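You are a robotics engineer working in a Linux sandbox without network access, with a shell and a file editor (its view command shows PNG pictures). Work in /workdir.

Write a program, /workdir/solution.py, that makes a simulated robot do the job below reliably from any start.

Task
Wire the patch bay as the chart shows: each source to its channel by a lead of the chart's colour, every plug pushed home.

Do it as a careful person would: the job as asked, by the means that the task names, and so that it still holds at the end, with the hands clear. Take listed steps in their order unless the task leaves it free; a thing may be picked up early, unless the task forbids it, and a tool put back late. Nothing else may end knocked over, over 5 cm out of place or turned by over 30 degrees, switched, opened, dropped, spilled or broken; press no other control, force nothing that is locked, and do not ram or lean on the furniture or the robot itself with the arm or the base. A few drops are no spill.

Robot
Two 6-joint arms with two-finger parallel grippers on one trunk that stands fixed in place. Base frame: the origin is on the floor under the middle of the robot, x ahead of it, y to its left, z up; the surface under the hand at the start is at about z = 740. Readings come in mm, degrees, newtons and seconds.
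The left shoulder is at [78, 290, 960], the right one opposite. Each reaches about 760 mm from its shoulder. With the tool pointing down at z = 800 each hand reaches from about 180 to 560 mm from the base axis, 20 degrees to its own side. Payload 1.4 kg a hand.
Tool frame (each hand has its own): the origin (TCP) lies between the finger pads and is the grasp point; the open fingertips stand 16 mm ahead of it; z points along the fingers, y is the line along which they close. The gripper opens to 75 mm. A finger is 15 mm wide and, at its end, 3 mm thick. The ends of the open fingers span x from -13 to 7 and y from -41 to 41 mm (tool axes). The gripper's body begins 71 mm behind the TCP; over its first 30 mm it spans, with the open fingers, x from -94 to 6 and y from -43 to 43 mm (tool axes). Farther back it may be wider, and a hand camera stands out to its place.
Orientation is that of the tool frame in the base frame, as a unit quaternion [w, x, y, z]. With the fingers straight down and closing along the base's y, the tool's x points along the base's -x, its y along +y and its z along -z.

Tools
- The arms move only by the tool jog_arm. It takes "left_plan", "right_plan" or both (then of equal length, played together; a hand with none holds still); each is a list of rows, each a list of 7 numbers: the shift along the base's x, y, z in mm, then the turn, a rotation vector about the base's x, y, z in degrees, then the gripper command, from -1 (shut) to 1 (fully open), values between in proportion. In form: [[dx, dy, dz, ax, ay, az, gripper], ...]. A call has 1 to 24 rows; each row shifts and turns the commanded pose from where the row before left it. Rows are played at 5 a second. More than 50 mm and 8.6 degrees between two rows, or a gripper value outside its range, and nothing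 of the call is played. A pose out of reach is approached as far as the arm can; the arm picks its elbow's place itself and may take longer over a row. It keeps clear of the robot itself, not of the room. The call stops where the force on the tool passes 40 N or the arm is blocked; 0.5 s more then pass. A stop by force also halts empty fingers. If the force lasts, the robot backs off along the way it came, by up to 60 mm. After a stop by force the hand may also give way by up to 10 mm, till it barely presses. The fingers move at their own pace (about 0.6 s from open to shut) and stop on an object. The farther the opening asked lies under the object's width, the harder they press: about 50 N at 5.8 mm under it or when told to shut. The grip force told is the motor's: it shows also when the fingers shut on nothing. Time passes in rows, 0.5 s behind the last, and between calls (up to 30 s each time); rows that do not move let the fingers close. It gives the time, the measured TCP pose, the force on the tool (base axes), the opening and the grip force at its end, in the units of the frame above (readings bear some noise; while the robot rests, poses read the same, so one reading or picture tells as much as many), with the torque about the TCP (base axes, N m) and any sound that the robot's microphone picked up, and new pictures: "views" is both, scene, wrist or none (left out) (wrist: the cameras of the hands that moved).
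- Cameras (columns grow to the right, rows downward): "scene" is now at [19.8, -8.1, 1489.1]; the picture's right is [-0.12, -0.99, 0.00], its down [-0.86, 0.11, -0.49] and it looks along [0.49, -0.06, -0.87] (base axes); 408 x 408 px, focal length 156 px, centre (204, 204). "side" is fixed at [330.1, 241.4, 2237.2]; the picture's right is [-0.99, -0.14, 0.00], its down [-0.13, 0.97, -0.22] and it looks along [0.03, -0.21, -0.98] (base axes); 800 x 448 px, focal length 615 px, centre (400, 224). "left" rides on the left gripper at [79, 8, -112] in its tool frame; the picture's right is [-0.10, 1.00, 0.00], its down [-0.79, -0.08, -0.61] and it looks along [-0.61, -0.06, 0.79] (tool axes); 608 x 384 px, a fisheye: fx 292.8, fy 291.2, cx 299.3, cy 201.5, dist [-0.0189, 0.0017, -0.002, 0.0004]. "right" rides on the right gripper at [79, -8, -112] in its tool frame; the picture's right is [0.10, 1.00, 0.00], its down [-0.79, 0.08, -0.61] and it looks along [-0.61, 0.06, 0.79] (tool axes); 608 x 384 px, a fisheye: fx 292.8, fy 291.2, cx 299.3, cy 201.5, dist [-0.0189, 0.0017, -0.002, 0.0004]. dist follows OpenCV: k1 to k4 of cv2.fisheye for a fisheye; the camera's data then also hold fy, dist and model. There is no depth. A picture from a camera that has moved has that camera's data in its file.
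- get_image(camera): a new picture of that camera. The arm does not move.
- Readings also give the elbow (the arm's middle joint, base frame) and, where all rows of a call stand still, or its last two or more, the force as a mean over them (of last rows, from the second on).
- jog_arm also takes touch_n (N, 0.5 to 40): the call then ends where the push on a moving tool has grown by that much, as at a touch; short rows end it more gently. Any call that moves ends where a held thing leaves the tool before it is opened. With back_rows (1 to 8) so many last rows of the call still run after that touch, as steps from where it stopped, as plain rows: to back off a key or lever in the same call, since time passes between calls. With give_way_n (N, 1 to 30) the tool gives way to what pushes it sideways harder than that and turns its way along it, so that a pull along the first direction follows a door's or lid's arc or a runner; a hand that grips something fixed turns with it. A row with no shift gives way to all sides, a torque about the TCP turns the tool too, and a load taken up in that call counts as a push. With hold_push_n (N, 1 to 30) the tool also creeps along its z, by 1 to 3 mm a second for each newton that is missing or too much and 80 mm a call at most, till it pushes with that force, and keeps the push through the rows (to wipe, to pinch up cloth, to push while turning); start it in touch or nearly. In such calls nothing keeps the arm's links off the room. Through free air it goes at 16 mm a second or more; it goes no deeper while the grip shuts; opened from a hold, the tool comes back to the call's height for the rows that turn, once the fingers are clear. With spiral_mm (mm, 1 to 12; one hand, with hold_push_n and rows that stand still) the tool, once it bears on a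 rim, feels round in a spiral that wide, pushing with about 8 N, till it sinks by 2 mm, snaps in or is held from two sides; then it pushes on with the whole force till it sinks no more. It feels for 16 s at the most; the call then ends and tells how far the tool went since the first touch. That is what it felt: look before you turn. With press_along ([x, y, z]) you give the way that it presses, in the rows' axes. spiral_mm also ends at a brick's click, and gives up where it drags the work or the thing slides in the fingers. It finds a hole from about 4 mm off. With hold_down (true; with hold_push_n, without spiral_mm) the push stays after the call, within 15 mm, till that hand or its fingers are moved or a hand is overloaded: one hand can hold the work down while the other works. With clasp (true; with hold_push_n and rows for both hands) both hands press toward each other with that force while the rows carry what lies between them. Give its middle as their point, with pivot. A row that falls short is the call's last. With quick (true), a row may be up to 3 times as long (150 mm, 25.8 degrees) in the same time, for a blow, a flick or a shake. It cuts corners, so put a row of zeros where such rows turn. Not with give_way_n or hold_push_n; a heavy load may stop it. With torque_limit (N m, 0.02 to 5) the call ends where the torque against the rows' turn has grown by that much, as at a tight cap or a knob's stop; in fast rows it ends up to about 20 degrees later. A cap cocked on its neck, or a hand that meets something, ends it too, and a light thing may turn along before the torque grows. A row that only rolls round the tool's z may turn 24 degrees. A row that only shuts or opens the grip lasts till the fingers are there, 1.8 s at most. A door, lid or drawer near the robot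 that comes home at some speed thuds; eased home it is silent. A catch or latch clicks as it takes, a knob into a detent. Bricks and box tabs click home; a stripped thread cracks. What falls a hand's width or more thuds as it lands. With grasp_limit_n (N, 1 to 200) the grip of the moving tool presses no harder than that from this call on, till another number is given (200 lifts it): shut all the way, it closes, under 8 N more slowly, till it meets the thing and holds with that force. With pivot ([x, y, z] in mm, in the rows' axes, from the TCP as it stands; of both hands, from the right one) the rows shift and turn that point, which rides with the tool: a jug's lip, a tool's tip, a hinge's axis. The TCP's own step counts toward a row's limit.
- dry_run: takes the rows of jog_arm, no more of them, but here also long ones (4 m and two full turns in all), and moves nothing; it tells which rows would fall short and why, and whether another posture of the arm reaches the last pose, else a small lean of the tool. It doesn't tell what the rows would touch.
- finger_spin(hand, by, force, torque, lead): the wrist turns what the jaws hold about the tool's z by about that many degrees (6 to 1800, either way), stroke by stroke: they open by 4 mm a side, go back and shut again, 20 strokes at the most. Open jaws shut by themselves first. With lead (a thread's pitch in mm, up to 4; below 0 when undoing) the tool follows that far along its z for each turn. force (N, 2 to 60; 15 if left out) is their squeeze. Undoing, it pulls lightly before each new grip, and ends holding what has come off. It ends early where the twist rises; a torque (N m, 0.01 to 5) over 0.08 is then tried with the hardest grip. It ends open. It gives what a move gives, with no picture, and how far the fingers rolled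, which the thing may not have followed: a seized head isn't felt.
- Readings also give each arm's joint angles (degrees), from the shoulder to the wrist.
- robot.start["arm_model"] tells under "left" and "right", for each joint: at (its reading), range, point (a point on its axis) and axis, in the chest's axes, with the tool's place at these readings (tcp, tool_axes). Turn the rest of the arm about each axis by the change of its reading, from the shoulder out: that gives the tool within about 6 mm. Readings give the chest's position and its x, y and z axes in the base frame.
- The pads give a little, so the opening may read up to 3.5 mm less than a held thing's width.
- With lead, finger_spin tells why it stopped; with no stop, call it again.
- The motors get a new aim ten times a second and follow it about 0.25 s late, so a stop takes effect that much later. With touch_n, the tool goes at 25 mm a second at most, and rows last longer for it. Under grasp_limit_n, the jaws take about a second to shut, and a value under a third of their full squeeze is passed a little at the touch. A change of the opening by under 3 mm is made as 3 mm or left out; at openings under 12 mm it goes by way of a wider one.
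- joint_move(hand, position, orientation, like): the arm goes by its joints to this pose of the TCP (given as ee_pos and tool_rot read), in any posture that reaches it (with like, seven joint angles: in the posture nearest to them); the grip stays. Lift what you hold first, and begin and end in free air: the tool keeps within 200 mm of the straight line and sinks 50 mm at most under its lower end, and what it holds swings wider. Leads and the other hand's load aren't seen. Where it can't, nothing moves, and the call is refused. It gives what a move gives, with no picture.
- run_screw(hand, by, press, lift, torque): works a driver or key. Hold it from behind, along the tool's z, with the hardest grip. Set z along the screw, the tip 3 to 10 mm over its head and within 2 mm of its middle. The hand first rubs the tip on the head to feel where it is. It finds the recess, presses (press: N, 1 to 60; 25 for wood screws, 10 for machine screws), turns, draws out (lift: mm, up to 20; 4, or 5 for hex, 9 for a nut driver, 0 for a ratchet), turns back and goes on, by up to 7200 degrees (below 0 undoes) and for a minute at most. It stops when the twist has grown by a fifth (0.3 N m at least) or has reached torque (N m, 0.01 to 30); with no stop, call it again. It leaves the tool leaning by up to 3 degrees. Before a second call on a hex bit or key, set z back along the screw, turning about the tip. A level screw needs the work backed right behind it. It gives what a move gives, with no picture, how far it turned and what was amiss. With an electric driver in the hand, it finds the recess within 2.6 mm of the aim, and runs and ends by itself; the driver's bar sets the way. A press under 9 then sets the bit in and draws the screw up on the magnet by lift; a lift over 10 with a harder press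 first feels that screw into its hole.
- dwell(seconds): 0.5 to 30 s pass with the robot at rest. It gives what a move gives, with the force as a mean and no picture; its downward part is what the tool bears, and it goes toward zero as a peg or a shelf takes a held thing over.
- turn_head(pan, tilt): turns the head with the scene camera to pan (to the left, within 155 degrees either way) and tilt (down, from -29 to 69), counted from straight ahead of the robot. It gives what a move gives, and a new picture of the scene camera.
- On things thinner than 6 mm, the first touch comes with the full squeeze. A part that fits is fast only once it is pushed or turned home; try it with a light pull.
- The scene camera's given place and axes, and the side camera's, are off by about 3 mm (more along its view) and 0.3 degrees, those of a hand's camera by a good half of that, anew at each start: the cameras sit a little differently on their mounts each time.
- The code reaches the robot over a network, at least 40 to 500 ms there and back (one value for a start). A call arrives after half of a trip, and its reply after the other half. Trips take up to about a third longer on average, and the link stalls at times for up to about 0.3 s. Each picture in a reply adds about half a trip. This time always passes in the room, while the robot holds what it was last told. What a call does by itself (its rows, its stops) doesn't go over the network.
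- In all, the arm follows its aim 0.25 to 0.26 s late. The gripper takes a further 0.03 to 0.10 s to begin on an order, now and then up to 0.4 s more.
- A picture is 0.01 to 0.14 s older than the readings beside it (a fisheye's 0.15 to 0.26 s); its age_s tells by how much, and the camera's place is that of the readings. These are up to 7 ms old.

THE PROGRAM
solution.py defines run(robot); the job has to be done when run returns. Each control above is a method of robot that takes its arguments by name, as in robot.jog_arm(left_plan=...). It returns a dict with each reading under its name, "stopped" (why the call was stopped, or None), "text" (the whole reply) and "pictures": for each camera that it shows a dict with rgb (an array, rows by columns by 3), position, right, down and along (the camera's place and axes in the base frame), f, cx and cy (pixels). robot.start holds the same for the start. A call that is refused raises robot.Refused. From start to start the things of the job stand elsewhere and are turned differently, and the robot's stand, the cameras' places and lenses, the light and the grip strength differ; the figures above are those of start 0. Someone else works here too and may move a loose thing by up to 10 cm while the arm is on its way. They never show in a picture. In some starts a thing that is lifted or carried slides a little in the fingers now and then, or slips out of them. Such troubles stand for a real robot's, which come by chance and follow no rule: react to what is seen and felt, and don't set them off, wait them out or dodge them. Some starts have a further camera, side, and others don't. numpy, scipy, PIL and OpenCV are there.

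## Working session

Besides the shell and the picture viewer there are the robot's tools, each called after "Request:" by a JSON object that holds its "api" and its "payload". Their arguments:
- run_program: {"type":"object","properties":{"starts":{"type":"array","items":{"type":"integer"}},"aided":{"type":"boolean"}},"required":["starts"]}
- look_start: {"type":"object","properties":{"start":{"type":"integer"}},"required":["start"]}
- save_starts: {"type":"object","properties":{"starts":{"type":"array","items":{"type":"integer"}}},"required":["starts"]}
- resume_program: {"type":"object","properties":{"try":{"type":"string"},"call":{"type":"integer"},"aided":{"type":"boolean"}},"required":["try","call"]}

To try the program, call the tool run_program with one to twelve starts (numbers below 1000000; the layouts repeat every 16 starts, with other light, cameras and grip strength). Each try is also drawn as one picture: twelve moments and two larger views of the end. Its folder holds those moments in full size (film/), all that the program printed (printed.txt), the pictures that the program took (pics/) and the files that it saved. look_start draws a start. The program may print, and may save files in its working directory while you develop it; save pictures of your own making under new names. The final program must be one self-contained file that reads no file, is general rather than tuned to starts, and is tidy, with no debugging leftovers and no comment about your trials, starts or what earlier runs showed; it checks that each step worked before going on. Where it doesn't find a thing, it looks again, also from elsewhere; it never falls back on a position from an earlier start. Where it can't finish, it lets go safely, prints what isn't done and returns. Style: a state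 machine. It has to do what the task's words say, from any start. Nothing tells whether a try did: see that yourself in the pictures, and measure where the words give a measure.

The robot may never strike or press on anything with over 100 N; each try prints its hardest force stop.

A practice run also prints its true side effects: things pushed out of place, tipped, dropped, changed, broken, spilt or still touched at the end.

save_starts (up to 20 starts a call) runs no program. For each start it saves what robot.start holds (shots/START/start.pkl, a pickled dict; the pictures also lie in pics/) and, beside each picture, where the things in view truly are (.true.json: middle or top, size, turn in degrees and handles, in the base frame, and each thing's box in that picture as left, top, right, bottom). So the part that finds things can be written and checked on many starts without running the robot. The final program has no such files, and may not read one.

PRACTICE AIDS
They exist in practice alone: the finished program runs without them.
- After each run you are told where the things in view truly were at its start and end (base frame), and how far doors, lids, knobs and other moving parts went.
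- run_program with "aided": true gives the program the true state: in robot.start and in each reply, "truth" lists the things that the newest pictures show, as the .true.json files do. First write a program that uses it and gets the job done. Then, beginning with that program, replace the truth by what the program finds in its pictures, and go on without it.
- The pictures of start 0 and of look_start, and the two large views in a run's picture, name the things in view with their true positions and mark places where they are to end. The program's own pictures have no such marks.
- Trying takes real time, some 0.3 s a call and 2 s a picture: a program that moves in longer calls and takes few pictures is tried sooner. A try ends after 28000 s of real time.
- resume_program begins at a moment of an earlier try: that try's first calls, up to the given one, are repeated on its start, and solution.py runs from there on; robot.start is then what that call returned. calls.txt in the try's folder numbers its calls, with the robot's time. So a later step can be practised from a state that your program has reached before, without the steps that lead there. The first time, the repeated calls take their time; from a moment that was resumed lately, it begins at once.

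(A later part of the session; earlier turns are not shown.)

```bash
cd /workdir && python3 work/sum.py 030 805 806 802 804 807 813 | cut -c1-1200; wc -l src/*
```

```text
== 030_start802 
  [24] L6r+0 (-94,50,55)>(-123,60,60) e3 s24/34/34 D30 mate(-133,70,64) [59] U4r+0 (-133,70,64) e3 s25/33/31 D31 
  [88] L5l+0 (-192,168,-81)>(-106,199,62) e3 s24/35/35 D30 mate(-102,176,88) [123] U7r+0 (-102,176,88) e3 s20/26/29/30 D30 
  [158] L4r-47 (-134,-186,112)g0,-30>(-89,243,62) e3 s22 !!183:SEAT: the right arm: stopped in row 12 (right hand): the force on the !! D24 D32 D31 mate(-90,204,60) [219] U2r+0 (-90,204,60) e3 s22/31/32 D31 
  [251] L7r+47 (-93,-281,98)g0,-30>(-90,-287,-62) e3 s27/34/32 D29 D30 mate(-117,-249,-67) [286] U9r+0 (-117,-249,-67) e3 s22/32/31 D30 
  [315] L8r+0 (26,-334,92)g0,-20>(-90,-332,-62) e9 s20/29/30 D30 mate(-126,-280,-66) [358] U6r+0 (-126,-280,-66) e3 s23/33/34 D30 
  [389] U8r+0 SHIFTl (110,294,-61)g35,0,0>(-90,-332,-62) held(x7 p8.1 b6.1) 
  [416] U8r+0 (-94,365,108)g-7,0>(-90,-332,-62) !!421:PICK: the yellow plug isn't where it was!! 
  [428] U8r+0 (-93,365,109)g-7,-10>(-90,-332,-62) !!431:PICK: the yellow plug isn't where it was!! 
  [438] U8r+0 (-92,365,109)g0,-20>(-90,-332,-62) !!441:PICK: the yellow plug isn't where it was!! 
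  [447] U8r+0 (-93,365,109)g-7,-20>(-90,-332,-62) !!450:PICK: the yellow plug isn't where it was!! 
  [457] U8r+0 (-92,366,109)g0,-30>(-90,-332,-62) !!460:PICK: the yellow plug isn't where it was!! 
  [467] U8r+0 (-92,365,109)g-14,0>(-90,-332,-62) held(x-1 p2.6 b3.9) e5 s25/31/31 D30 mate(-99,-229,-94) [508] L9r+47 (-99,-229,-94)g7,10 e6 s27/30/30 D29 D31 
  [542] L3l+0 (-191,278,-90)>(-90,287,62) bot(7 q0.8) bot(-7 q0.8) held(x-6 p0.7 b8.1) e3 s29/36 D30 mate(-114,215,65) [582] U5r+0 (-114,215,65) e3 s24/31/31 D29 
  [614] U3r+0 SHIFTr (151,-293,126)g20,-14,-40>(-120,192,60) held(x6 p20.4 b-0.1) 
  [644] U3r+0 (-67,-313,108)g0,-40>(-120,192,60) bot(6 q0.6) e5 s19/25/30/30 D29 mate(-114,167,66) [688] L1l+0 (-114,167,66)g0,-20 e3 s32/37 D31 
  [718] L2l-47 (8,307,-88)>(-89,332,62) e5 s25/31/34 D29 D28 D31 D30 mate(-121,279,90) [775] U1r+47 (-121,279,90) e3 !!796:ENTER: the bay's front doesn't show!! e6 s27 !!813:SEAT: the bay's front doesn't show!! D31 
  INSPECT 4:28 !!833:The bay is wired as the chart shows.!! END t=2198 real=3612
== 030_start804 
  [23] L3r+0 (-140,-19,113)g0,-10>(-123,-17,-60) held(x1 p1.6 b3.6) e5 s24/34/36 D30 mate(-126,-30,-59) [60] U5r+0 (-126,-30,-59) held(x2 p-1.4 b3.9) e5 s24/32/32 D31 
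  [90] L4l+0 (-109,167,-99)>(-123,149,60) e5 s34/34 D30 mate(-119,173,63) [126] U2r+0 (-119,173,63) held(x-1 p1.3 b4.3) e3 s24/31/33 D31 
  [157] L5l-47 (-65,345,-91)>(-106,200,62) e3 s23/28/31/31 D29 D28 !!204:SHOVE: the left arm: stopped in row 14 (left hand): the force on the t!! D28 !!219:REGRIP: the yellow plug doesn't show between the fingers!! D28 !!236:SHOVE: the left arm: stopped in row 4 (left hand): the held thing left!! D28 !!251:REGRIP: the left arm: stopped in row 1 (left hand): the force on the t!! D28 !!271:SHOVE: the left arm: stopped in row 14 (left hand): the force on the t!! D28 !!286:REGRIP: the yellow plug doesn't show between the fingers!! D28 mate(-112,167,67) [292] U7r+0 (-112,167,67) bot(-10 q0.5) bot(-1 q0.4) held(x6 p2.0 b4.4) e3 s23/33/32 D31 
  [335] U4l+0 (-178,268,-77)>(-89,243,62) e3 s28/37/38 D30 mate(-118,190,70) [369] L6r+0 (-118,190,70) held(x-2 p1.7 b4.1) e6 s21/30/31 D30 
  [404] U3r+0 (-177,-195,89)g0,-20>(-120,192,60) held(x-0 p1.2 b4.2) e3 s22/29/33/33 D30 mate(-118,210,62) [439] L1l+0 (-118,210,62)g0,-10 e6 s29/36 D31 
  [473] L2l-47 SHIFTr (123,-316,73)g35,-7,-20>(-89,332,62) bot(-6 q0.6) held(x2 p8.2 b1.4) !!489:SHIFT: the right arm: the arm can't take that pose from this posture!! 
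  [505] L2l-47 SHIFTr (103,-322,40)g35,0,0>(-89,332,62) held(x-1 p6.9 b4.7) 
  [534] L2l-47 (-142,359,28)>(-89,332,62) e5 s25/35/35 D33 D31 mate(-94,302,55) [571] U1l+0 (-94,302,55) e3 s28/35 D31 
  [600] L7r+47 (-122,-187,96)g0,-20>(-89,-287,-62) e4 s26/32/31 D29 D31 mate(-113,-248,-69) [637] U9r+0 (-113,-248,-69) held(x2 p-0.6 b3.8) e6 s21/22/24/24/25 D23 D24 D30 
  [690] L8r+0 (12,-297,88)g0,-20>(-89,-332,-62) e4 s20/28/32/32 D30 mate(-113,-275,-64) [727] U6r+0 (-113,-275,-64) held(x4 p0.2 b3.2) e3 s23/34/35 D30 
  [757] U8r+0 SHIFTl (137,313,-106)g35,7,30>(-89,-332,-62) held(x-0 p7.8 b4.8) 
  [785] U8r+0 (-95,363,79)>(-89,-332,-62) e5 s22/31/31 D29 mate(-91,-221,-93) [827] L9r+47 (-91,-221,-93)g7,20 held(x3 p0.8 b1.3) e4 s20/28/30/32/33 D30 D30 
  INSPECT 13:27 13:27 !!871:The bay is wired as the chart shows.!! END t=2374 real=3907
== 030_start805 
  [22] U1r+47 (125,-335,102)g-7,-30>(-124,70,-60) bot(6 q0.5) e6 s19/27/28/28/28 D29 D29 mate(-104,53,-57) [64] L2l+0 (-104,53,-57) e6 s26/33/34 D30 
  [98] U4r+0 (-142,-36,121)>(-111,-155,-62) bot(6 q0.5) e5 s23/25/34/35 D30 mate(-129,-101,-69) [136] L6l+0 (-129,-101,-69) e6 s25/36/36 D31 
  [169] L4r+47 (-198,-228,71)>(-111,-155,-62) bot(3 q0.4) e3 s22/29/29 D29 D30 mate(-108,-122,-63) [204] U2l+0 (-108,-122,-63) e3 s25/31/34 D30 
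  [237] L5l+0 (4,302,-79)>(-124,-105,-60) bot(6 q0.8) bot(-7 q0.8) e3 s29/36 D29 mate(-136,-138,-64) [284] U7l+0 (-136,-138,-64) e5 s24/35/36 D30 
  [317] L3l+0 (-135,256,-97)g0,10>(-89,288,62) e14 s26/36/37 D31 mate(-127,232,68) [369] U5r+0 (-127,232,68) bot(-4 q0.4) e6 s30/32/32 D29 
  [404] L1l-47 (56,307,-99)g0,10>(-90,376,62) bot(6 q0.8) !!430:ENTER: the bay's front doesn't show!! e6 s22/35/37 D32 D31 mate(-120,333,69) [457] U3l+0 (-120,333,69) e9 s33/40 D30 
  [498] L7r+47 (-105,-247,87)>(-89,-288,-62) e4 s24 !!525:SEAT: the yellow plug doesn't show between the fingers!! D30 mate(-117,-260,-68) [534] U9r+0 (-117,-260,-68) e3 s22/30/29 D30 
  [564] L8r+0 (27,-320,86)>(-90,-332,-62) bot(4 q0.4) e5 s21/27/33/32 D31 mate(-120,-269,-62) [601] U6r+0 (-120,-269,-62) e3 s30/35 D29 
  [631] L9r+47 SHIFTl (221,297,-92)g48,7,30>(-89,-375,-62) held(x-0 p-6.8 b4.6) SEARCH SEARCH SEARCH 
  [735] L9r+47 (-78,283,45)g7,0>(-89,-375,-62) !!736:PICK: the yellow plug isn't where it was!! 
  [744] L9r+47 (-88,283,44)g0,10>(-89,-375,-62) !!747:PICK: the yellow plug isn't where it was!! 
  [755] L9r+47 (-86,284,44)g7,-10>(-89,-375,-62) !!758:PICK: the yellow plug isn't where it was!! SEARCH 
  [790] L9r+47 (-82,286,46)g-7,20>(-89,-375,-62) !!793:PICK: the yellow plug isn't where it was!! SEARCH 
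  [820] L9r+47 (-76,272,51)>(-89,-375,-62) !!823:PICK: the yellow plug isn't where it was!! 
  [831] L9r+47 (-88,284,43)g7,10>(-89,-375,-62) !!834:PICK: the yellow plug isn't where it was!! SEARCH SEARCH 
  [889] L9r+47 (-78,279,45)g0,20>(-89,-375,-62) !!892:PICK: the yellow plug isn't where it was!! 
  [900] L9r+47 (-88,283,45)g-7,10>(-89,-375,-62) !!903:PICK: the yellow plug isn't where it was!! SEARCH 
  INSPECT !!941:Not done: source 8 lacks its yellow plug; channel 9 lacks its yellow plug!! END t=3107 real=3981
== 030_start806 
  [23] L3r+0 (-76,115,96)>(-124,-17,-60) e3 s23/33/35 D31 mate(-144,-40,-68) [59] U5r+0 (-144,-40,-68) bot(6 q0.7) e5 s23/33/32 D30 
  [95] L4r+0 (-123,-178,104)g0,-30>(-111,-155,-61) e4 s21/30/31 D30 mate(-133,-99,-62) [129] U2r+0 (-133,-99,-62) e3 s23/33/34 D31 
  [160] L5r+47 (-57,-286,93)g0,-30>(-106,-199,-61) held(x-7 p0.3 b7.4) e4 s21/26 !!187:SEAT: the right arm: stopped in row 8 (right hand): the force on the t!! D24 D28 D31 mate(-114,-160,-67) [219] U7r+0 (-114,-160,-67) e3 s24/32/32 D30 
  [248] U4l-22 (-119,248,-88)>(-89,243,62) held(x2 p-0.2 b4.4) e3 s28/33 D32 D31 mate(-118,202,79) [282] L6r+0 (-118,202,79) e3 s20/22/23/22/24 D23 D24 D28 D29 s29 s31/34 D29 
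  [353] U3r+0 (152,-313,48)g-7,-30>(-89,287,62) 
  [354] U6r+0 (28,-323,86)g-7,-30>(-89,-243,-61) bot(-9 q0.7) bot(11 q0.5) held(x8 p1.3 b5.7) e6 s16/22/36/34 D29 mate(-101,-178,-61) [398] L8r+0 (-101,-178,-61) held(x6 p1.1 b5.3) e3 s21/26/28/30/32 D29 D30 
  [431] L7r+47 SHIFTl (26,308,-96)g20,0,0>(-89,-287,-61) held(x4 p22.9 b1.2) 
  [453] L7r+47 SHIFTl (163,321,-106)g48,7,30>(-89,-287,-61) held(x-1 p-10.6 b3.1) 
  [483] L7r+47 (-95,414,80)>(-89,-287,-61) e6 s23/32/32 D30 D31 mate(-55,-153,-74) mate(-52,-160,-69) mate(-52,-155,-71) mate(-57,-159,-68) mate(-58,-160,-69) mate(-56,-154,-69) mate(-57,-159,-69) UNPLUG s31 !!548:UNPLUG: the right arm: stopped in row 13 (right hand): the held thing !! D29 D28 D30 mate(-48,-139,-60) mate(-49,-145,-59) mate(-47,-139,-61) mate(-51,-145,-59) mate(-53,-144,-61) 
  [584] U8r+0 (-22,384,37)>(-89,-331,-61) e3 s23/28/33/34 D29 D31 mate(-114,-281,-63) [624] L9r+0 (-114,-281,-63) e5 s26/32/32 D29 
  [656] U3r+0 (149,-321,15)g-7,0>(-89,287,62) bot(-6 q0.8) bot(7 q0.7) held(x9 p2.2 b4.4) !!669:PICK: the red plug sits badly in the fingers!! 
  [685] U3r+0 (92,-330,-30)>(-89,287,62) e3 s30/33/33 D30 mate(-105,236,61) [721] L1l+0 (-105,236,61)g0,-20 e4 s23/33/34 D31 
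  [752] L2l-47 (63,287,-93)>(-89,331,62) e3 s28/32/32 D31 D30 mate(-123,298,72) [788] U1r+47 (-123,298,72) e4 s28/35 D30 D31 mate(-53,-137,-65) mate(-47,-145,-62) mate(-53,-137,-64) mate(-47,-145,-62) mate(-48,-139,124) mate(-52,-138,-62) UNPLUG 
  INSPECT D29 D29 D31 
  INSPECT !!868:Not done: source 9 lacks its yellow plug!! END t=2371 real=3889
== 030_start807 
  [24] L3r+0 (-126,73,85)>(-112,-112,-62) e3 s34/35 D31 mate(-131,-57,-65) [56] U5l+0 (-131,-57,-65) held(x2 p2.7 b3.5) e6 s26/34/34 D31 
  [89] L4r+0 (-116,-209,87)>(-112,-156,-62) e3 s22/33/32 D31 mate(-135,-120,-69) [123] U2l+0 (-135,-120,-69) held(x-0 p2.5 b3.6) e3 s28/34/34 D31 
  [157] L5l-47 (-29,292,-112)g0,20>(-123,-104,-60) bot(6 q0.8) held(x0 p-0.2 b4.3) e4 s25/28/31/32 D30 D28 !!210:SHOVE: the left arm: stopped in row 14 (left hand): the held thing lef!! D28 !!224:REGRIP: the left arm: stopped in row 8 (left hand): the force on the t!! D28 D31 D30 mate(-141,-132,-72) [261] U7l+0 (-141,-132,-72) held(x-2 p1.5 b3.7) e5 s34/32 D31 
  [295] L6l+0 (-166,232,-62)>(-124,-149,-60) held(x2 p-1.2 b3.6) e3 s28/34/35 D30 mate(-128,-177,-65) [330] U4l+0 (-128,-177,-65) held(x-4 p2.2 b3.9) e3 s25/36/35 D30 
  [362] L8r+0 (80,-320,97)g0,-10>(-89,-332,-62) e3 s24/34/33 D30 mate(-134,-280,-72) [398] U6r+0 (-134,-280,-72) e4 s22/32/33 D31 
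  [429] L7r+47 (6,-310,98)g0,-10>(-90,-287,-62) held(x-8 p-0.5 b7.6) e6 s24/30/31 D28 D29 !!483:SHOVE: the left arm: stopped in row 1 (right hand): the held thing lef!! D30 mate(-108,-239,-67) [495] U9r+0 (-108,-239,-67) bot(6 q0.8) e4 s22/31/32 D30 
  [532] L9r+47 SHIFTl (220,312,-65)g48,7,20>(-90,-376,-62) 
  [535] L9r+47 SHIFTl (222,314,-68)g48,7,30>(-90,-376,-62) held(x-3 p-6.0 b2.8) 
  [560] L9r+47 (-95,216,11)>(-90,-376,-62) e3 s30/33/32 D30 D30 mate(-86,-237,-98) [601] U8r+0 (-86,-237,-98)g0,30 bot(11 q0.8) e5 s21/28/31/32 D30 
  [639] L1l+0 (29,352,20)>(-90,376,62) e3 s26/36/36 D31 mate(-117,314,59) [673] U3l+0 (-117,314,59) e3 s30/34 D30 
  [702] L2l-47 SHIFTr (145,-291,133)g20,-14,-30>(-90,332,62) held(x-0 p23.6 b1.2) 
  [728] L2l-47 (-150,-239,-53)>(-90,332,62) bot(6 q0.8) e3 s25/28/34 D30 D29 mate(-76,205,88) [774] U1l+0 (-76,205,88)g-14,-30 bot(-4 q0.4) held(x-5 p-3.2 b0.3) !!781:PICK: the red plug sits badly in the fingers!! mate(-101,252,55) [792] U1l+0 (-101,252,55) e3 s26/32/35 D31 
  INSPECT !!834:The bay is wired as the chart shows.!! END t=2470 real=3879
== 030_start813 
  [24] L7l+0 (-137,180,-81)>(-112,112,62) e3 s35/34 D31 mate(-125,65,67) [57] U9r+0 (-125,65,67) e3 s25/34/34 D31 
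  [89] L6r+0 (-86,-25,81)g0,-10>(-124,60,60) bot(0 q0.3) e3 s23/30/36 D31 mate(-125,91,65) [123] U4r+0 (-125,91,65) e3 s35/34 D32 
  [151] L5l+0 (168,342,-119)g14,40>(-124,105,60) bot(-12 q0.9) bot(10 q0.8) held(x3 p1.7 b-2.5) !!172:PICK: the yellow plug sits badly in the fingers!! !!175:SHIFT: the left arm: the arm can't take that pose from this posture!! !!176:RECOVER: the left arm: the arm can't take that pose from this posture!! !!177:RECOVER: the left arm: the arm can't take that pose from this posture!! 
  [192] L5l+0 (185,349,-64)g7,10>(-124,105,60) held(x-3 p-0.2 b4.4) e6 s30/36 D31 mate(-105,78,99) [229] U7r+0 (-105,78,99)g-7,-10 e3 s22/29/33/34 D30 
  [263] L4r+47 (-104,-191,108)g0,-20>(-124,149,60) held(x0 p-9.7 b5.7) e6 s19/28/30/29 D29 D31 mate(-82,185,46) [305] U2r+0 (-82,185,46) bot(6 q0.6) e20 s26/36/34 D32 
  [368] L8r+0 (109,-325,101)g0,-20>(-90,-332,-61) bot(8 q0.5) e6 s21/30/34 D31 mate(-126,-287,-66) [412] U6r+0 (-126,-287,-66) bot(10 q0.8) held(x-6 p0.7 b6.3) e3 s25/35/36 D32 
  [448] L3l+0 (-163,175,-156)g-7,40>(-90,288,62) bot(7 q0.8) held(x-2 p0.8 b3.1) e3 s28/37/36 D31 mate(-101,176,80) [488] U5r+0 (-101,176,80) e5 s23/33/33 D31 
  [523] L1l+0 (39,297,-95)g0,10>(-90,376,62) e3 s24/36/37 D32 mate(-110,310,60) [559] U3l+0 (-110,310,60) e3 s24/31/36 D31 
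  [588] L2l-47 SHIFTr (232,-301,93)g48,-7,-30>(-90,332,62) 
  [616] L2l-47 (-106,-276,-44)>(-90,332,62) 
  [621] L2l-47 (-92,-286,-41)g-14,0>(-90,332,62) bot(-10 q0.8) held(x-1 p-4.0 b4.1) e4 s29/36 D32 D31 mate(-89,200,95) [662] U1l+0 (-89,200,95)g0,-30 bot(4 q0.4) held(x8 p1.0 b5.2) e4 s23/33/36 D32 
  [690] L9r+47 (-41,-321,90)g0,-10>(-102,-280,-59) e2 s30/29 D30 D30 mate(-116,-300,-58) [723] U8r+0 (-116,-300,-58) bot(6 q0.8) held(x-5 p-0.3 b7.1) e3 s23/29/32/32 D30 
  INSPECT !!772:The bay is wired as the chart shows.!! END t=2180 real=3526
   201 src/a_base.py
   375 src/b_arm.py
   125 src/c_plug.py
   161 src/d_bay.py
   169 src/e_table.py
    51 src/f_chart.py
   104 src/g_grip.py
   153 src/h_cell.py
   360 src/i_fitter.py
   291 src/j_plan.py
   392 src/k_job.py
  2382 total
```

```bash
cd /workdir && cat src/a_base.py src/b_arm.py
```

```text
import collections
import contextlib
import enum
import functools
import itertools
import re

import cv2
import numpy as np
from scipy.optimize import least_squares, linear_sum_assignment
from scipy.spatial.distance import cdist
from scipy.spatial.transform import Rotation

# ---------------------------------------------------------------------------
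# Sizes of the things, in mm
# ---------------------------------------------------------------------------

TABLE_Z = 740.0
COLUMNS = 9
JACK_PITCH = 44.0
JACK_RING_RADIUS = 8.0
ROW_HEIGHTS = (70.0, 34.0)          # sources above, channels below
BAY_DEPTH, BAY_LENGTH, BAY_HEIGHT = 110.0, 428.0, 99.0
# Bay frame: origin at the foot of the front's middle, x into the bay, z up.
JACKS = np.array([[0.0, (COLUMNS // 2 - column) * JACK_PITCH, height]
                  for height in ROW_HEIGHTS for column in range(COLUMNS)])

PLUG_RADIUS = 7.0
PLUG_HALF = 17.0                    # half the length of the coloured body
PIN_LENGTH = 30.0
BOOT_LENGTH = 12.0
BOOT_RADII = (4.0, 2.8)
CORD_LENGTH = 270.0
CORD_RADIUS = 2.3
COLOURS = ("red", "blue", "yellow")

UP = np.array([0.0, 0.0, 1.0])
NOWHERE = np.zeros((0, 3))                  # no points at all
CAMERA = np.array([79.0, 0.0, -112.0])      # in the tool's frame


# ---------------------------------------------------------------------------
# Geometry
# ---------------------------------------------------------------------------

def unit(v):
    v = np.asarray(v, float)
    return v / np.maximum(np.linalg.norm(v, axis=-1, keepdims=True), 1e-9)


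def turn(vector):
    """Rotation matrix of a rotation vector in degrees."""
    return cv2.Rodrigues(np.radians(np.asarray(vector, float)))[0]


def turn_vector(matrix):
    return np.degrees(Rotation.from_matrix(matrix).as_rotvec())


def heading(yaw):
    return np.array([np.cos(np.radians(yaw)), np.sin(np.radians(yaw)), 0.0])


def yaw_of(v):
    return float(np.degrees(np.arctan2(v[1], v[0])))


def wrap(angle):
    return (angle + 180.0) % 360.0 - 180.0


def attitude(yaw, tilt, roll=0.0):
    """Tool axes: fingers down, swung forward by tilt, leant right by roll, turned by yaw."""
    return turn([0, 0, yaw]) @ turn([roll, 0, 0]) @ turn([0, -tilt, 0]) @ np.diag([-1.0, 1.0, -1.0])


def angles_of(rotation):
    """The yaw, tilt and roll of an attitude."""
    yaw, roll, pitch = Rotation.from_matrix(rotation @ np.diag([-1.0, 1.0, -1.0])).as_euler("ZXY", degrees=True)
    return np.array([yaw, -pitch, roll])


class Frame:
    """A rigid pose: maps points of its own axes into those of its parent."""

    def __init__(self, origin, axes):
        self.origin, self.axes = np.array(origin, float), np.array(axes, float)

    def __call__(self, points):
        return np.asarray(points, float) @ self.axes.T + self.origin

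    def __matmul__(self, other):
        return Frame(self(other.origin), self.axes @ other.axes)

    @property
    def inverse(self):
        return Frame(-self.axes.T @ self.origin, self.axes.T)

    def nudged(self, shift, rotation=(0, 0, 0), about=None):
        """Turned about a point (the origin unless given) and shifted, both in the parent's axes."""
        about, step = self.origin if about is None else about, turn(rotation)
        return Frame(about + step @ (self.origin - about) + shift, step @ self.axes)


def sample(image, uv):
    """Bilinear samples of an image at any array of pixel positions."""
    flat = np.nan_to_num(uv.reshape(-1, 2), nan=-9.0).astype(np.float32)
    count = len(flat)
    flat = np.pad(flat, ((0, -count % 512), (0, 0))).reshape(-1, 512, 2)
    out = cv2.remap(image, flat, None, cv2.INTER_LINEAR, borderMode=cv2.BORDER_REPLICATE)
    return out.reshape((-1,) + image.shape[2:])[:count].reshape(uv.shape[:-1] + image.shape[2:])


class View:
    """A hand camera's picture and the camera's pose (axes: right, down, along)."""

    def __init__(self, picture, camera):
        self.rgb = np.asarray(picture["rgb"])
        self.focal = np.array([picture["f"], picture.get("fy", picture["f"])], float)
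        self.centre = np.array([picture["cx"], picture["cy"]], float)
        self.dist = np.array(picture["dist"], float)
        self.camera = camera
        self.layers = {}

    def placed(self, camera):
        """The same picture with another camera pose."""
        other = object.__new__(View)
        other.__dict__.update(self.__dict__, camera=camera)
        return other

    def mask_hand(self, mount, opening):
        """Note which pixels show the room: those inside the lens's circle and off the long, black fingers."""
        height, width = self.rgb.shape[:2]
        grid = np.stack(np.meshgrid(np.arange(width), np.arange(height)), -1)
        hand, half = np.zeros((height, width), np.uint8), opening / 2
        fingers = ((9, half + 7, 20), (-9, half + 7, 20), (9, half + 34, -45), (-94, half + 34, -50))
        for part in (fingers, ((9, 54, -52), (9, 60, -110), (-94, 54, -52))):
            corners = self.placed(mount).project([(x, side * y, z) for side in (-1, 1) for x, y, z in part])
            cv2.fillConvexPoly(hand, cv2.convexHull(np.round(corners).astype(np.int32)), 1)
        shade = cv2.morphologyEx(cv2.blur(self.rgb.max(-1), (3, 3)), cv2.MORPH_CLOSE, np.ones((41, 1)))
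        dark = hand * (shade < 1.5 * np.percentile(shade[hand > 0], 40) + 18)
        lens = np.linalg.norm((grid - self.centre) / self.focal, axis=-1) < 1.02
        self.layers["clear"] = np.float32(lens & (cv2.dilate(dark, np.ones((5, 3))) == 0))

    def _stretch(self, theta):
        t, k = theta * theta, self.dist
        return 1 + t * (k[0] + t * (k[1] + t * (k[2] + t * k[3])))

    def project(self, points):
        local = (np.asarray(points, float) - self.camera.origin) @ self.camera.axes
        radius = np.maximum(np.hypot(local[..., 0], local[..., 1]), 1e-9)
        theta = np.minimum(np.arctan2(radius, local[..., 2]), 1.7)
        return self.centre + self.focal * local[..., :2] * (theta * self._stretch(theta) / radius)[..., None]

    def rays(self, uv):
        xy = (np.asarray(uv, float) - self.centre) / self.focal
        bent = np.maximum(np.linalg.norm(xy, axis=-1), 1e-9)
        theta = bent
        for _ in range(5):
            theta = bent / self._stretch(theta)
        local = np.concatenate([xy * (np.sin(theta) / bent)[..., None], np.cos(theta)[..., None]], -1)
        return local @ self.camera.axes.T

    def shows(self, uv, margin=3):
        """Which pixel positions lie in the picture and inside the lens's circle."""
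        height, width = self.rgb.shape[:2]
        return ((uv[..., 0] > margin) & (uv[..., 0] < width - 1 - margin)
                & (uv[..., 1] > margin) & (uv[..., 1] < height - 1 - margin)
                & (np.linalg.norm((uv - self.centre) / self.focal, axis=-1) < 1.02))

    def clear(self, uv):
        """Which pixel positions show the room rather than the gripper."""
        return self.shows(uv) & (sample(self.layers["clear"], uv) > 0.99)

    def layer(self, name):
        """Brightness, how strongly each pixel has one of the leads' colours, or whether it lies at any of them."""
        if name not in self.layers:
            smooth = cv2.GaussianBlur(self.rgb.astype(np.float32), (0, 0), 0.6)
            r, g, b = cv2.split(smooth)
            self.layers.update(
                grey=(r + g + b) / 3,
                red=(r - np.maximum(g, b)) / (r + g + 24),
                blue=(b - r) / (b + r + 24),
                yellow=(g - b) / (g + b + 24) - 1.5 * np.maximum((r - g) / (r + g + 24) - 0.2, 0))
            strongest = np.max([self.layers[colour] for colour in COLOURS], 0)
            self.layers["coloured"] = cv2.dilate(np.float32(strongest > 0.22), np.ones((5, 5)))
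        return self.layers[name]

    def open_to(self, colour, uv):
        """Which pixel positions keep off the leads of the other colours, which may hide a plug."""
        if "other than " + colour not in self.layers:
            others = np.max([self.layer(other) for other in COLOURS if other != colour], 0)
            self.layers["other than " + colour] = cv2.dilate(np.float32(others > 0.38), np.ones((7, 7)))
        return sample(self.layers["other than " + colour], uv) < 0.5

    def chroma(self, colour):
        """A colour difference that is zero for greys; unlike a ratio, it keeps edges where they are."""
        if "chroma " + colour not in self.layers:
            r, g, b = cv2.split(cv2.GaussianBlur(self.rgb.astype(np.float32), (0, 0), 0.6))
            self.layers.update({"chroma red": r - g, "chroma blue": b - r, "chroma yellow": g - b})
        return self.layers["chroma " + colour]


# ---------------------------------------------------------------------------
# Arms
# ---------------------------------------------------------------------------

class Setback(Exception):
    """A step did not work; the job looks again and plans anew."""


class Snag(Setback):
    """A hand has caught a cord that holds it back."""


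class Chain:
    """An arm's kinematics, from the model that the robot gives."""

    USED = [0, 1, 3, 4, 5, 6]       # of the seven angles in a reading, one never moves

    def __init__(self, start, hand):
        model = start["arm_model"][hand]
        chest = Frame(start["chest position"], np.array(start["chest axes"], float).T)
        self.zero = np.array(model["at"], float)[self.USED]
        self.low, self.high = np.array(model["range"], float)[self.USED].T
        self.points = chest(model["point"])[self.USED]
        self.hinges = unit(np.array(model["axis"], float)[self.USED] @ chest.axes.T)
        u, _, v = np.linalg.svd(chest.axes @ np.array(model["tool_axes"], float).T)
        self.tool = Frame(chest(model["tcp"]), u @ v)

    def links(self, joints):
        """The tool's pose, and each joint's point and axis."""
        rotation, shift = np.eye(3), np.zeros(3)
        points, hinges = np.empty((6, 3)), np.empty((6, 3))
        for i in range(6):
            points[i], hinges[i] = rotation @ self.points[i] + shift, rotation @ self.hinges[i]
            step = turn(hinges[i] * (joints[i] - self.zero[i]))
            rotation, shift = step @ rotation, step @ (shift - points[i]) + points[i]
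        return Frame(shift, rotation) @ self.tool, points, hinges

    def pose(self, joints):
        return self.links(joints)[0]

    def jacobian(self, joints, point=None):
        """Shift of a point on the tool (mm) and turn of the tool (degrees) per degree of each joint."""
        tool, points, hinges = self.links(joints)
        lever = (tool.origin if point is None else point) - points
        return np.vstack([np.radians(np.cross(hinges, lever).T), hinges.T])

    def solve(self, pose):
        """Joint angles, elbow up, for a tool pose; None if it is too far. Limits are not checked.

        The first joint swings the arm's plane, the next three bend in it, and the last two meet
        in the wrist, so the angles follow in closed form.
        """
        def swing(hinge, a, b):
            return np.degrees(np.arctan2(hinge @ np.cross(a, b), a @ b - (a @ hinge) * (b @ hinge)))

        p, h, change = self.points, self.hinges, pose @ self.tool.inverse
        wrist = p[5] + h[5] * ((p[4] - p[5]) @ h[5])
        goal = change(wrist)
        first = swing(h[0], wrist - p[0], goal - p[0])
        back = turn(-first * h[0])
        rotation, goal = back @ change.axes, back @ (goal - p[0]) + p[0]
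        last = rotation @ h[5]
        if abs(last @ h[1]) > 0.9995:
            return None
        sideways = unit(np.cross(last, h[1])) * np.sign(np.cross(h[5], h[1]) @ h[4])
        pitch = swing(h[1], h[4], sideways)
        level = turn(pitch * h[1])
        fifth = swing(h[4], h[5], level.T @ last)
        sixth = swing(h[5], h[4], (level @ turn(fifth * h[4])).T @ rotation @ h[4])
        upper, fore, reach = (v - h[1] * (v @ h[1]) for v in (
            p[2] - p[1], p[3] - p[2], goal - level @ (wrist - p[3]) - p[1]))
        cosine = (reach @ reach - upper @ upper - fore @ fore) / (2 * np.linalg.norm(upper) * np.linalg.norm(fore))
        if abs(cosine) > 1:
            return None
        bend = swing(h[1], upper, fore)
        third = np.sign(bend) * np.degrees(np.arccos(cosine)) - bend
        second = swing(h[1], upper + turn(third * h[1]) @ fore, reach)
        senses = np.sign(h[1:4] @ h[1])
        return wrap(self.zero + [first, *(senses * [second, third, pitch - second - third]), fifth, sixth])

    def polish(self, joints, pose):
        """Joint angles that meet a pose exactly, from angles that nearly do."""
        for _ in range(2):
            tool = self.pose(joints)
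            error = np.concatenate([pose.origin - tool.origin, turn_vector(pose.axes @ tool.axes.T)])
            joints = joints + np.linalg.lstsq(self.jacobian(joints), error, rcond=1e-4)[0]
        return joints


def gap(a, b):
    """Distance (mm) and angle (degrees) between two poses."""
    return np.linalg.norm(b.origin - a.origin), np.linalg.norm(turn_vector(b.axes @ a.axes.T))


class Arm:
    """One soft arm, steered in joint angles so that friction, backlash and give can be made up for."""

    STIFFNESS = np.array([80.0, 80.0, 80.0, 10.0, 10.0, 10.0])      # N m per radian
    FRICTION = np.array([0.48, 1.1, 0.88, 0.8, 0.64, 0.54])         # degrees that a moving joint lags
    BACKLASH = np.array([0.15, 0.1, 0.05, 0.55, 0.6, 1.4])          # degrees that a link trails its motor
    MARGINS = np.array([[4.0, 4.0, 30.0, 4.0, 6.0, 4.0],            # degrees kept from the joints' lower limits
                        [4.0, 4.0, 10.0, 4.0, 6.0, 4.0]])           # and from their upper ones
    LAST_ROOM = -2.5                                                # how far corrections may eat into them
    CORD_REACH = 220.0                                              # a caught cord is taut before a hand has gone so far
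    MOST_LAG = (176.0, 34.0)                                        # a little more counts as a blocked arm
    GIRTHS = np.repeat([68.0, 68.0, 52.0, 40.0, 52.0], 6)           # room that the robot keeps round the skeleton

    def __init__(self, robot, hand):
        self.robot, self.hand, self.side = robot, hand, 1 if hand == "left" else -1
        self.fellow = None          # the other arm
        self.chain = Chain(robot.start, hand)
        self.offsets = np.zeros(6)
        self.lags = np.array([-self.FRICTION, self.FRICTION])
        self.aim = self.reading = self.chain.polish(self.chain.zero, self.read_pose(robot.start))
        self.cut_short = False      # whether a call has ended early since the aim was last told outright
        self.sense = np.zeros(6)
        self.force = 0.0
        self.trail = []             # the aims since the fingers were down among the cords, while one may hang on them
        self.opening = self.width = robot.start[hand + "_grip_width"]
        self.mount = None
        self.view = None
        self.gripped = None         # where a plug was meant to sit in the fingers, in the tool's frame
        self.held = None            # where it was last seen to sit

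    # -- where the arm is

    def read_pose(self, reply):
        w, x, y, z = reply[self.hand + "_tool_rot"]
        return Frame(reply[self.hand + "_ee_pos"], Rotation.from_quat([x, y, z, w]).as_matrix())

    @property
    def joints(self):
        """The best guess of the true joint angles."""
        return self.reading + self.offsets - self.BACKLASH * np.tanh((self.aim - self.reading) / 0.3)

    @property
    def pose(self):
        return self.chain.pose(self.joints)

    def room(self, pose):
        """Degrees that all joints have to spare in a pose; below zero if it lies beyond the arm.

        Each 2 mm between the hand's camera and the robot's own stand count as a degree.
        """
        joints = self.chain.solve(pose)
        if joints is None:
            return -90.0
        joints, (x, _, z) = joints - self.offsets, pose(CAMERA)
        spare = np.array([joints - self.chain.low, self.chain.high - joints]) - self.MARGINS
        return float(min(spare.min(), (x - np.interp(z, (880, 910), (202, 158))) / 2))

    def solve(self, pose, spare=0.0):
        """True joint angles for a pose, or None if it lies beyond the arm."""
        return self.chain.polish(self.chain.solve(pose), pose) if self.room(pose) > spare else None

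    def nearest(self, pose):
        """True joint angles that come as close to a pose as the arm can."""
        def miss(joints):
            tool = self.chain.pose(joints)
            return np.concatenate([tool.origin - pose.origin, 2 * turn_vector(tool.axes @ pose.axes.T)])

        low, high = [self.chain.low, self.chain.high] + self.offsets + [[1], [-1]] * (self.MARGINS + self.LAST_ROOM)
        return least_squares(miss, self.joints, bounds=(np.minimum(low, self.joints - 0.1), np.maximum(high, self.joints + 0.1))).x

    @property
    def strained(self):
        """Whether something pulls on the hand; the soft wrist tells of a sideways pull sooner than the force does."""
        return self.force > 12.5 or self.force > 6 and abs(self.aim - self.reading)[4] > 5.5

    @property
    def adrift(self):
        """Whether the robot's commanded pose may differ from the reckoned aim."""
        return self.cut_short or np.any(np.abs(self.aim - self.reading) > 3.5 * self.FRICTION)

    def radial(self, point):
        """The yaw in which the arm reaches a point without turning its wrist."""
        return yaw_of(point - self.chain.points[0])

    def skeleton(self, joints):
        """Points along the forearm, the hand and the camera's bracket."""
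        pose, (_, _, elbow, pitch, _, wrist), _ = self.chain.links(joints)
        palm = pose([-30, 0, -60])
        ends = ((elbow, pitch), (pitch, wrist), (wrist, palm), (palm, pose.origin), (wrist, pose(CAMERA)))
        return np.vstack([np.linspace(a, b, 6) for a, b in ends])

    def distance(self, joints, others):
        """How much room is left between this arm and its fellow."""
        return (cdist(self.skeleton(joints), self.fellow.skeleton(others)) - np.add.outer(self.GIRTHS, self.GIRTHS)).min()

    def give(self, joints, force, point=None):
        """Degrees by which the motors must aim past the joints to bear with a pure force on a point of the tool."""
        return np.degrees(np.degrees(self.chain.jacobian(joints, point)[:3]).T @ force / 1000 / self.STIFFNESS)

    def way(self, direction):
        """Degrees of each joint per mm of straight travel."""
        return np.linalg.solve(self.chain.jacobian(self.joints), np.concatenate([unit(direction), np.zeros(3)]))

    # -- talking to the robot

    def take(self, reply):
        """Note what a reply tells of this arm. After a stop, both arms aim at where they are."""
        read = self.read_pose(reply)
        self.reading = self.chain.polish(np.array(reply[self.hand + "_joint angles"], float)[Chain.USED], read)
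        self.width = reply[self.hand + "_grip_width"]
        self.force = np.linalg.norm(reply[self.hand + "_wrist_force"])
        if reply["stopped"]:
            self.aim, self.cut_short = self.reading, True
        picture = reply["pictures"].get(self.hand)
        if picture is not None:
            if self.mount is None:
                u, _, v = np.linalg.svd(np.array([picture[k] for k in ("right", "down", "along")], float).T)
                self.mount = read.inverse @ Frame(picture["position"], u @ v)
            self.view = View(picture, self.pose @ self.mount)
            self.view.mask_hand(self.mount, self.width)

    def send(self, aims, look):
        """Play one call, with a row for each aim."""
        aims = [self.aim] + aims
        poses, grip = [self.chain.pose(aim) for aim in aims], float(np.clip(self.opening / 37.5 - 1, -1, 1))
        rows = [[*np.round([*(b.origin - a.origin), *turn_vector(b.axes @ a.axes.T)], 6).tolist(), grip]
                for a, b in zip(poses, poses[1:])]
        reply = self.robot.jog_arm(**{self.hand + "_plan": rows}, **({"views": "wrist"} if look else {}))
        self.aim = aims[-1]
        short = re.search(r"out of reach.*\(row (\d+): ([^;]*); short by ([\d.]+) mm", reply["text"])
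        if short:
            row = int(short[1])
            missing = min(float(short[3]) / (gap(poses[row - 1], poses[row])[0] + 1e-6), 1)
            self.aim, self.cut_short = aims[row] + missing * (aims[row - 1] - aims[row]), True
        self.take(reply)
        self.fellow.take(reply)
        if short and not reply["stopped"] and not np.any(np.array(rows)[:, :6]):        # it has only given up a strain
            self.aim = self.chain.polish(self.aim, Frame(poses[-1].origin, self.chain.pose(self.reading).axes))
        elif reply["stopped"] or short:
            raise Setback(f"the {self.hand} arm: {reply['stopped'] or short[2]}")

    def play(self, aims, rest=1, look=False, opening=None):
        """Send the motors through these aims, one a row, and wait `rest` rows."""
        if opening is not None:
            self.opening = opening
        rows = [self.aim]
        for aim in aims:
            distance, angle = gap(self.chain.pose(rows[-1]), self.chain.pose(aim))
            rows += list(np.linspace(rows[-1], aim, int(max(distance / 44, angle / 7.5)) + 2)[1:])
        rows = rows[1:] + rows[-1:] * (rest + look)
        calls = -(-len(rows) // 24)
        for call in range(calls):
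            self.send(rows[call * len(rows) // calls:(call + 1) * len(rows) // calls], look and call == calls - 1)

    def restate_aim(self):
        """In free air, tell the robot the aim outright if it is in doubt; rows only ever add to the last one."""
        if self.adrift:
            pose = self.chain.pose(self.aim)
            with contextlib.suppress(self.robot.Refused):
                reply = self.robot.joint_move(hand=self.hand, position=pose.origin.tolist(), like=np.insert(self.aim, 2, 0).tolist(),
                                              orientation=np.roll(Rotation.from_matrix(pose.axes).as_quat(), 1).tolist())
                self.cut_short = False
                self.take(reply)
                self.fellow.take(reply)

    def grip(self, opening, look=False):
        self.play([], rest=4, look=look, opening=opening)

    # -- moving

    def paced(self, path, speed):
        """Joint angles along a path, one set a row, easing in and out."""
        poses = [self.chain.pose(joints) for joints in path]
        costs = [max(distance / speed, angle / min(7.0, speed / 4), np.abs(b - a).max() / 9)
                 for (distance, angle), a, b in zip(map(gap, poses, poses[1:]), path, path[1:])]
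        marks = np.concatenate([[0], np.cumsum(costs)])
        count = int(np.ceil(marks[-1])) + 2
        paces = np.minimum(np.minimum(np.arange(1, count + 1) / 2, (np.arange(count, 0, -1) / 3) ** 1.5), 1)
        stations = np.cumsum(paces) / paces.sum() * marks[-1]
        return np.array([np.interp(stations, marks, column) for column in np.transpose(path)]).T

    def aims_for(self, targets):
        """Motor aims that bring the links to these true angles against friction and backlash."""
        aims, here = [], self.joints
        for target in targets:
            moving = np.abs(target - here) > 0.04
            self.sense = np.where(moving, np.sign(target - here), self.sense)
            here = np.where(moving, target, here)
            lag = np.where(self.sense > 0, self.lags[1], self.lags[0]) * np.abs(self.sense)
            aims.append(target - self.offsets + self.sense * self.BACKLASH + lag)
        return aims

    def line(self, start, end):
        """Joint angles along a straight line, leaving out what is beyond reach on the way."""
        first, last = angles_of(start.axes), angles_of(end.axes)
        count = int(max(np.linalg.norm(end.origin - start.origin) / 25, np.abs(last - first).max() / 8)) + 1
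        poses = [Frame(start.origin + share * (end.origin - start.origin), attitude(*(first + share * (last - first))))
                 for share in np.linspace(0, 1, count + 1)[1:]]
        return [self.solve(pose, self.LAST_ROOM) for pose in poses if self.room(pose) > self.LAST_ROOM]

    def feel_way(self, aims, **options):
        """Play aims; if the hand is then held back, take it back along its trail."""
        self.play(aims, **options)
        self.trail += aims
        if self.strained:
            self.play([])
        if self.strained:
            trail, self.trail = self.trail, self.trail[:1]
            self.play(trail[::-1])
            raise Snag(f"the {self.hand} hand has caught a cord")
        if gap(self.chain.pose(self.trail[0]), self.chain.pose(self.aim))[0] > self.CORD_REACH:
            self.trail = []

    def follow(self, *poses, speed=40.0, **options):
        """Go in straight lines through poses, as far as they are within reach; in short steps while a cord may catch."""
        path = [self.joints] * 2
        for start, end in zip((self.pose,) + poses, poses):
            path += self.line(start, end)
        if self.room(poses[-1]) <= self.LAST_ROOM:
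            path.append(self.nearest(poses[-1]))
        aims = self.aims_for(self.paced(path, speed))
        while self.trail:
            places = np.array([self.chain.pose(aim).origin for aim in [self.aim] + aims])
            count = max(np.sum(np.cumsum(np.linalg.norm(np.diff(places, axis=0), axis=1)) < 62), 1)
            if count >= len(aims) - 1:
                return self.feel_way(aims, **options)
            self.feel_way(aims[:count], rest=0)
            aims = aims[count:]
        self.play(aims, **options)

    def move(self, *poses, **options):
        """Follow poses to the last one, which has to be within reach."""
        if self.room(poses[-1]) < self.LAST_ROOM:
            raise Setback(f"the {self.hand} arm can't reach {np.round(poses[-1].origin)}")
        self.follow(*poses, **options)

    def settle(self, pose, direction, run=8.0, **options):
        """Come to a pose exactly, by a run-up in which every joint already turns as it will next."""
        target, self.trail = self.solve(pose, self.LAST_ROOM), []
        if target is None:
            raise Setback(f"the {self.hand} arm can't reach {np.round(pose.origin)}")
        way = np.linalg.solve(self.chain.jacobian(target), np.concatenate([unit(direction), np.zeros(3)]))
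        sense = np.where(way < 0, -1.0, 1.0)
        back = target - run * way - sense * (0.1 + 0.3 * self.FRICTION + 0.3 * self.BACKLASH)
        there = list(self.paced([self.joints, back], 25.0)[1:])
        ahead = [back + share * (target - back) for share in (0.0, 0.35, 0.65, 0.85, 0.95, 1.0)]
        self.play(self.aims_for(there + ahead), **options)
        self.lags[(sense > 0).astype(int), np.arange(6)] = sense * np.clip(sense * (self.aim - self.reading), 0, 2.5 * self.FRICTION)

    def bounded(self, give):
        """As much of a give as the robot allows."""
        here = self.chain.pose(self.reading)
        for share in 0.985 ** np.arange(90):
            aim = self.reading + share * give
            if (np.all(np.array(gap(here, self.chain.pose(aim))) < self.MOST_LAG)
                    and np.all((aim > self.chain.low + 2) & (aim < self.chain.high - 2))):
                break
        return share * give

    def press(self, force, point, advance=0.0, wiggle=0.0, rows=4, **options):
        """Bear with a pure force on a point of the tool, expecting it to yield by `advance` mm.

        With a wiggle, the tool then circles about that point by so many degrees, which frees a canted pin.
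        """
        way = self.way(force)
        give = self.bounded(self.give(self.joints, force, point) + advance * way + np.where(way > 0, self.lags[1], self.lags[0]))
        aims = list(np.linspace(self.aim, self.reading + give, rows + 1)[1:])
        if wiggle:
            across = unit(np.cross(UP, force))
            turns = np.hstack([np.zeros((2, 3)), wiggle * np.array([across, np.cross(unit(force), across)])])
            swings = np.linalg.solve(self.chain.jacobian(self.joints, point), turns.T)
            aims += [self.reading + self.bounded(give + size * swings @ heading(45 * row)[:2])
                     for row, size in enumerate([0.5] + [1] * 8 + [0.5, 0])]
        self.play(aims, **options)

    def relax(self, **options):
        """Stop bearing on anything."""
        for rows in (5, 1):
            self.play(np.linspace(self.aim, self.reading, rows + 1)[1:], **(options if rows == 1 else {"rest": 0}))
```

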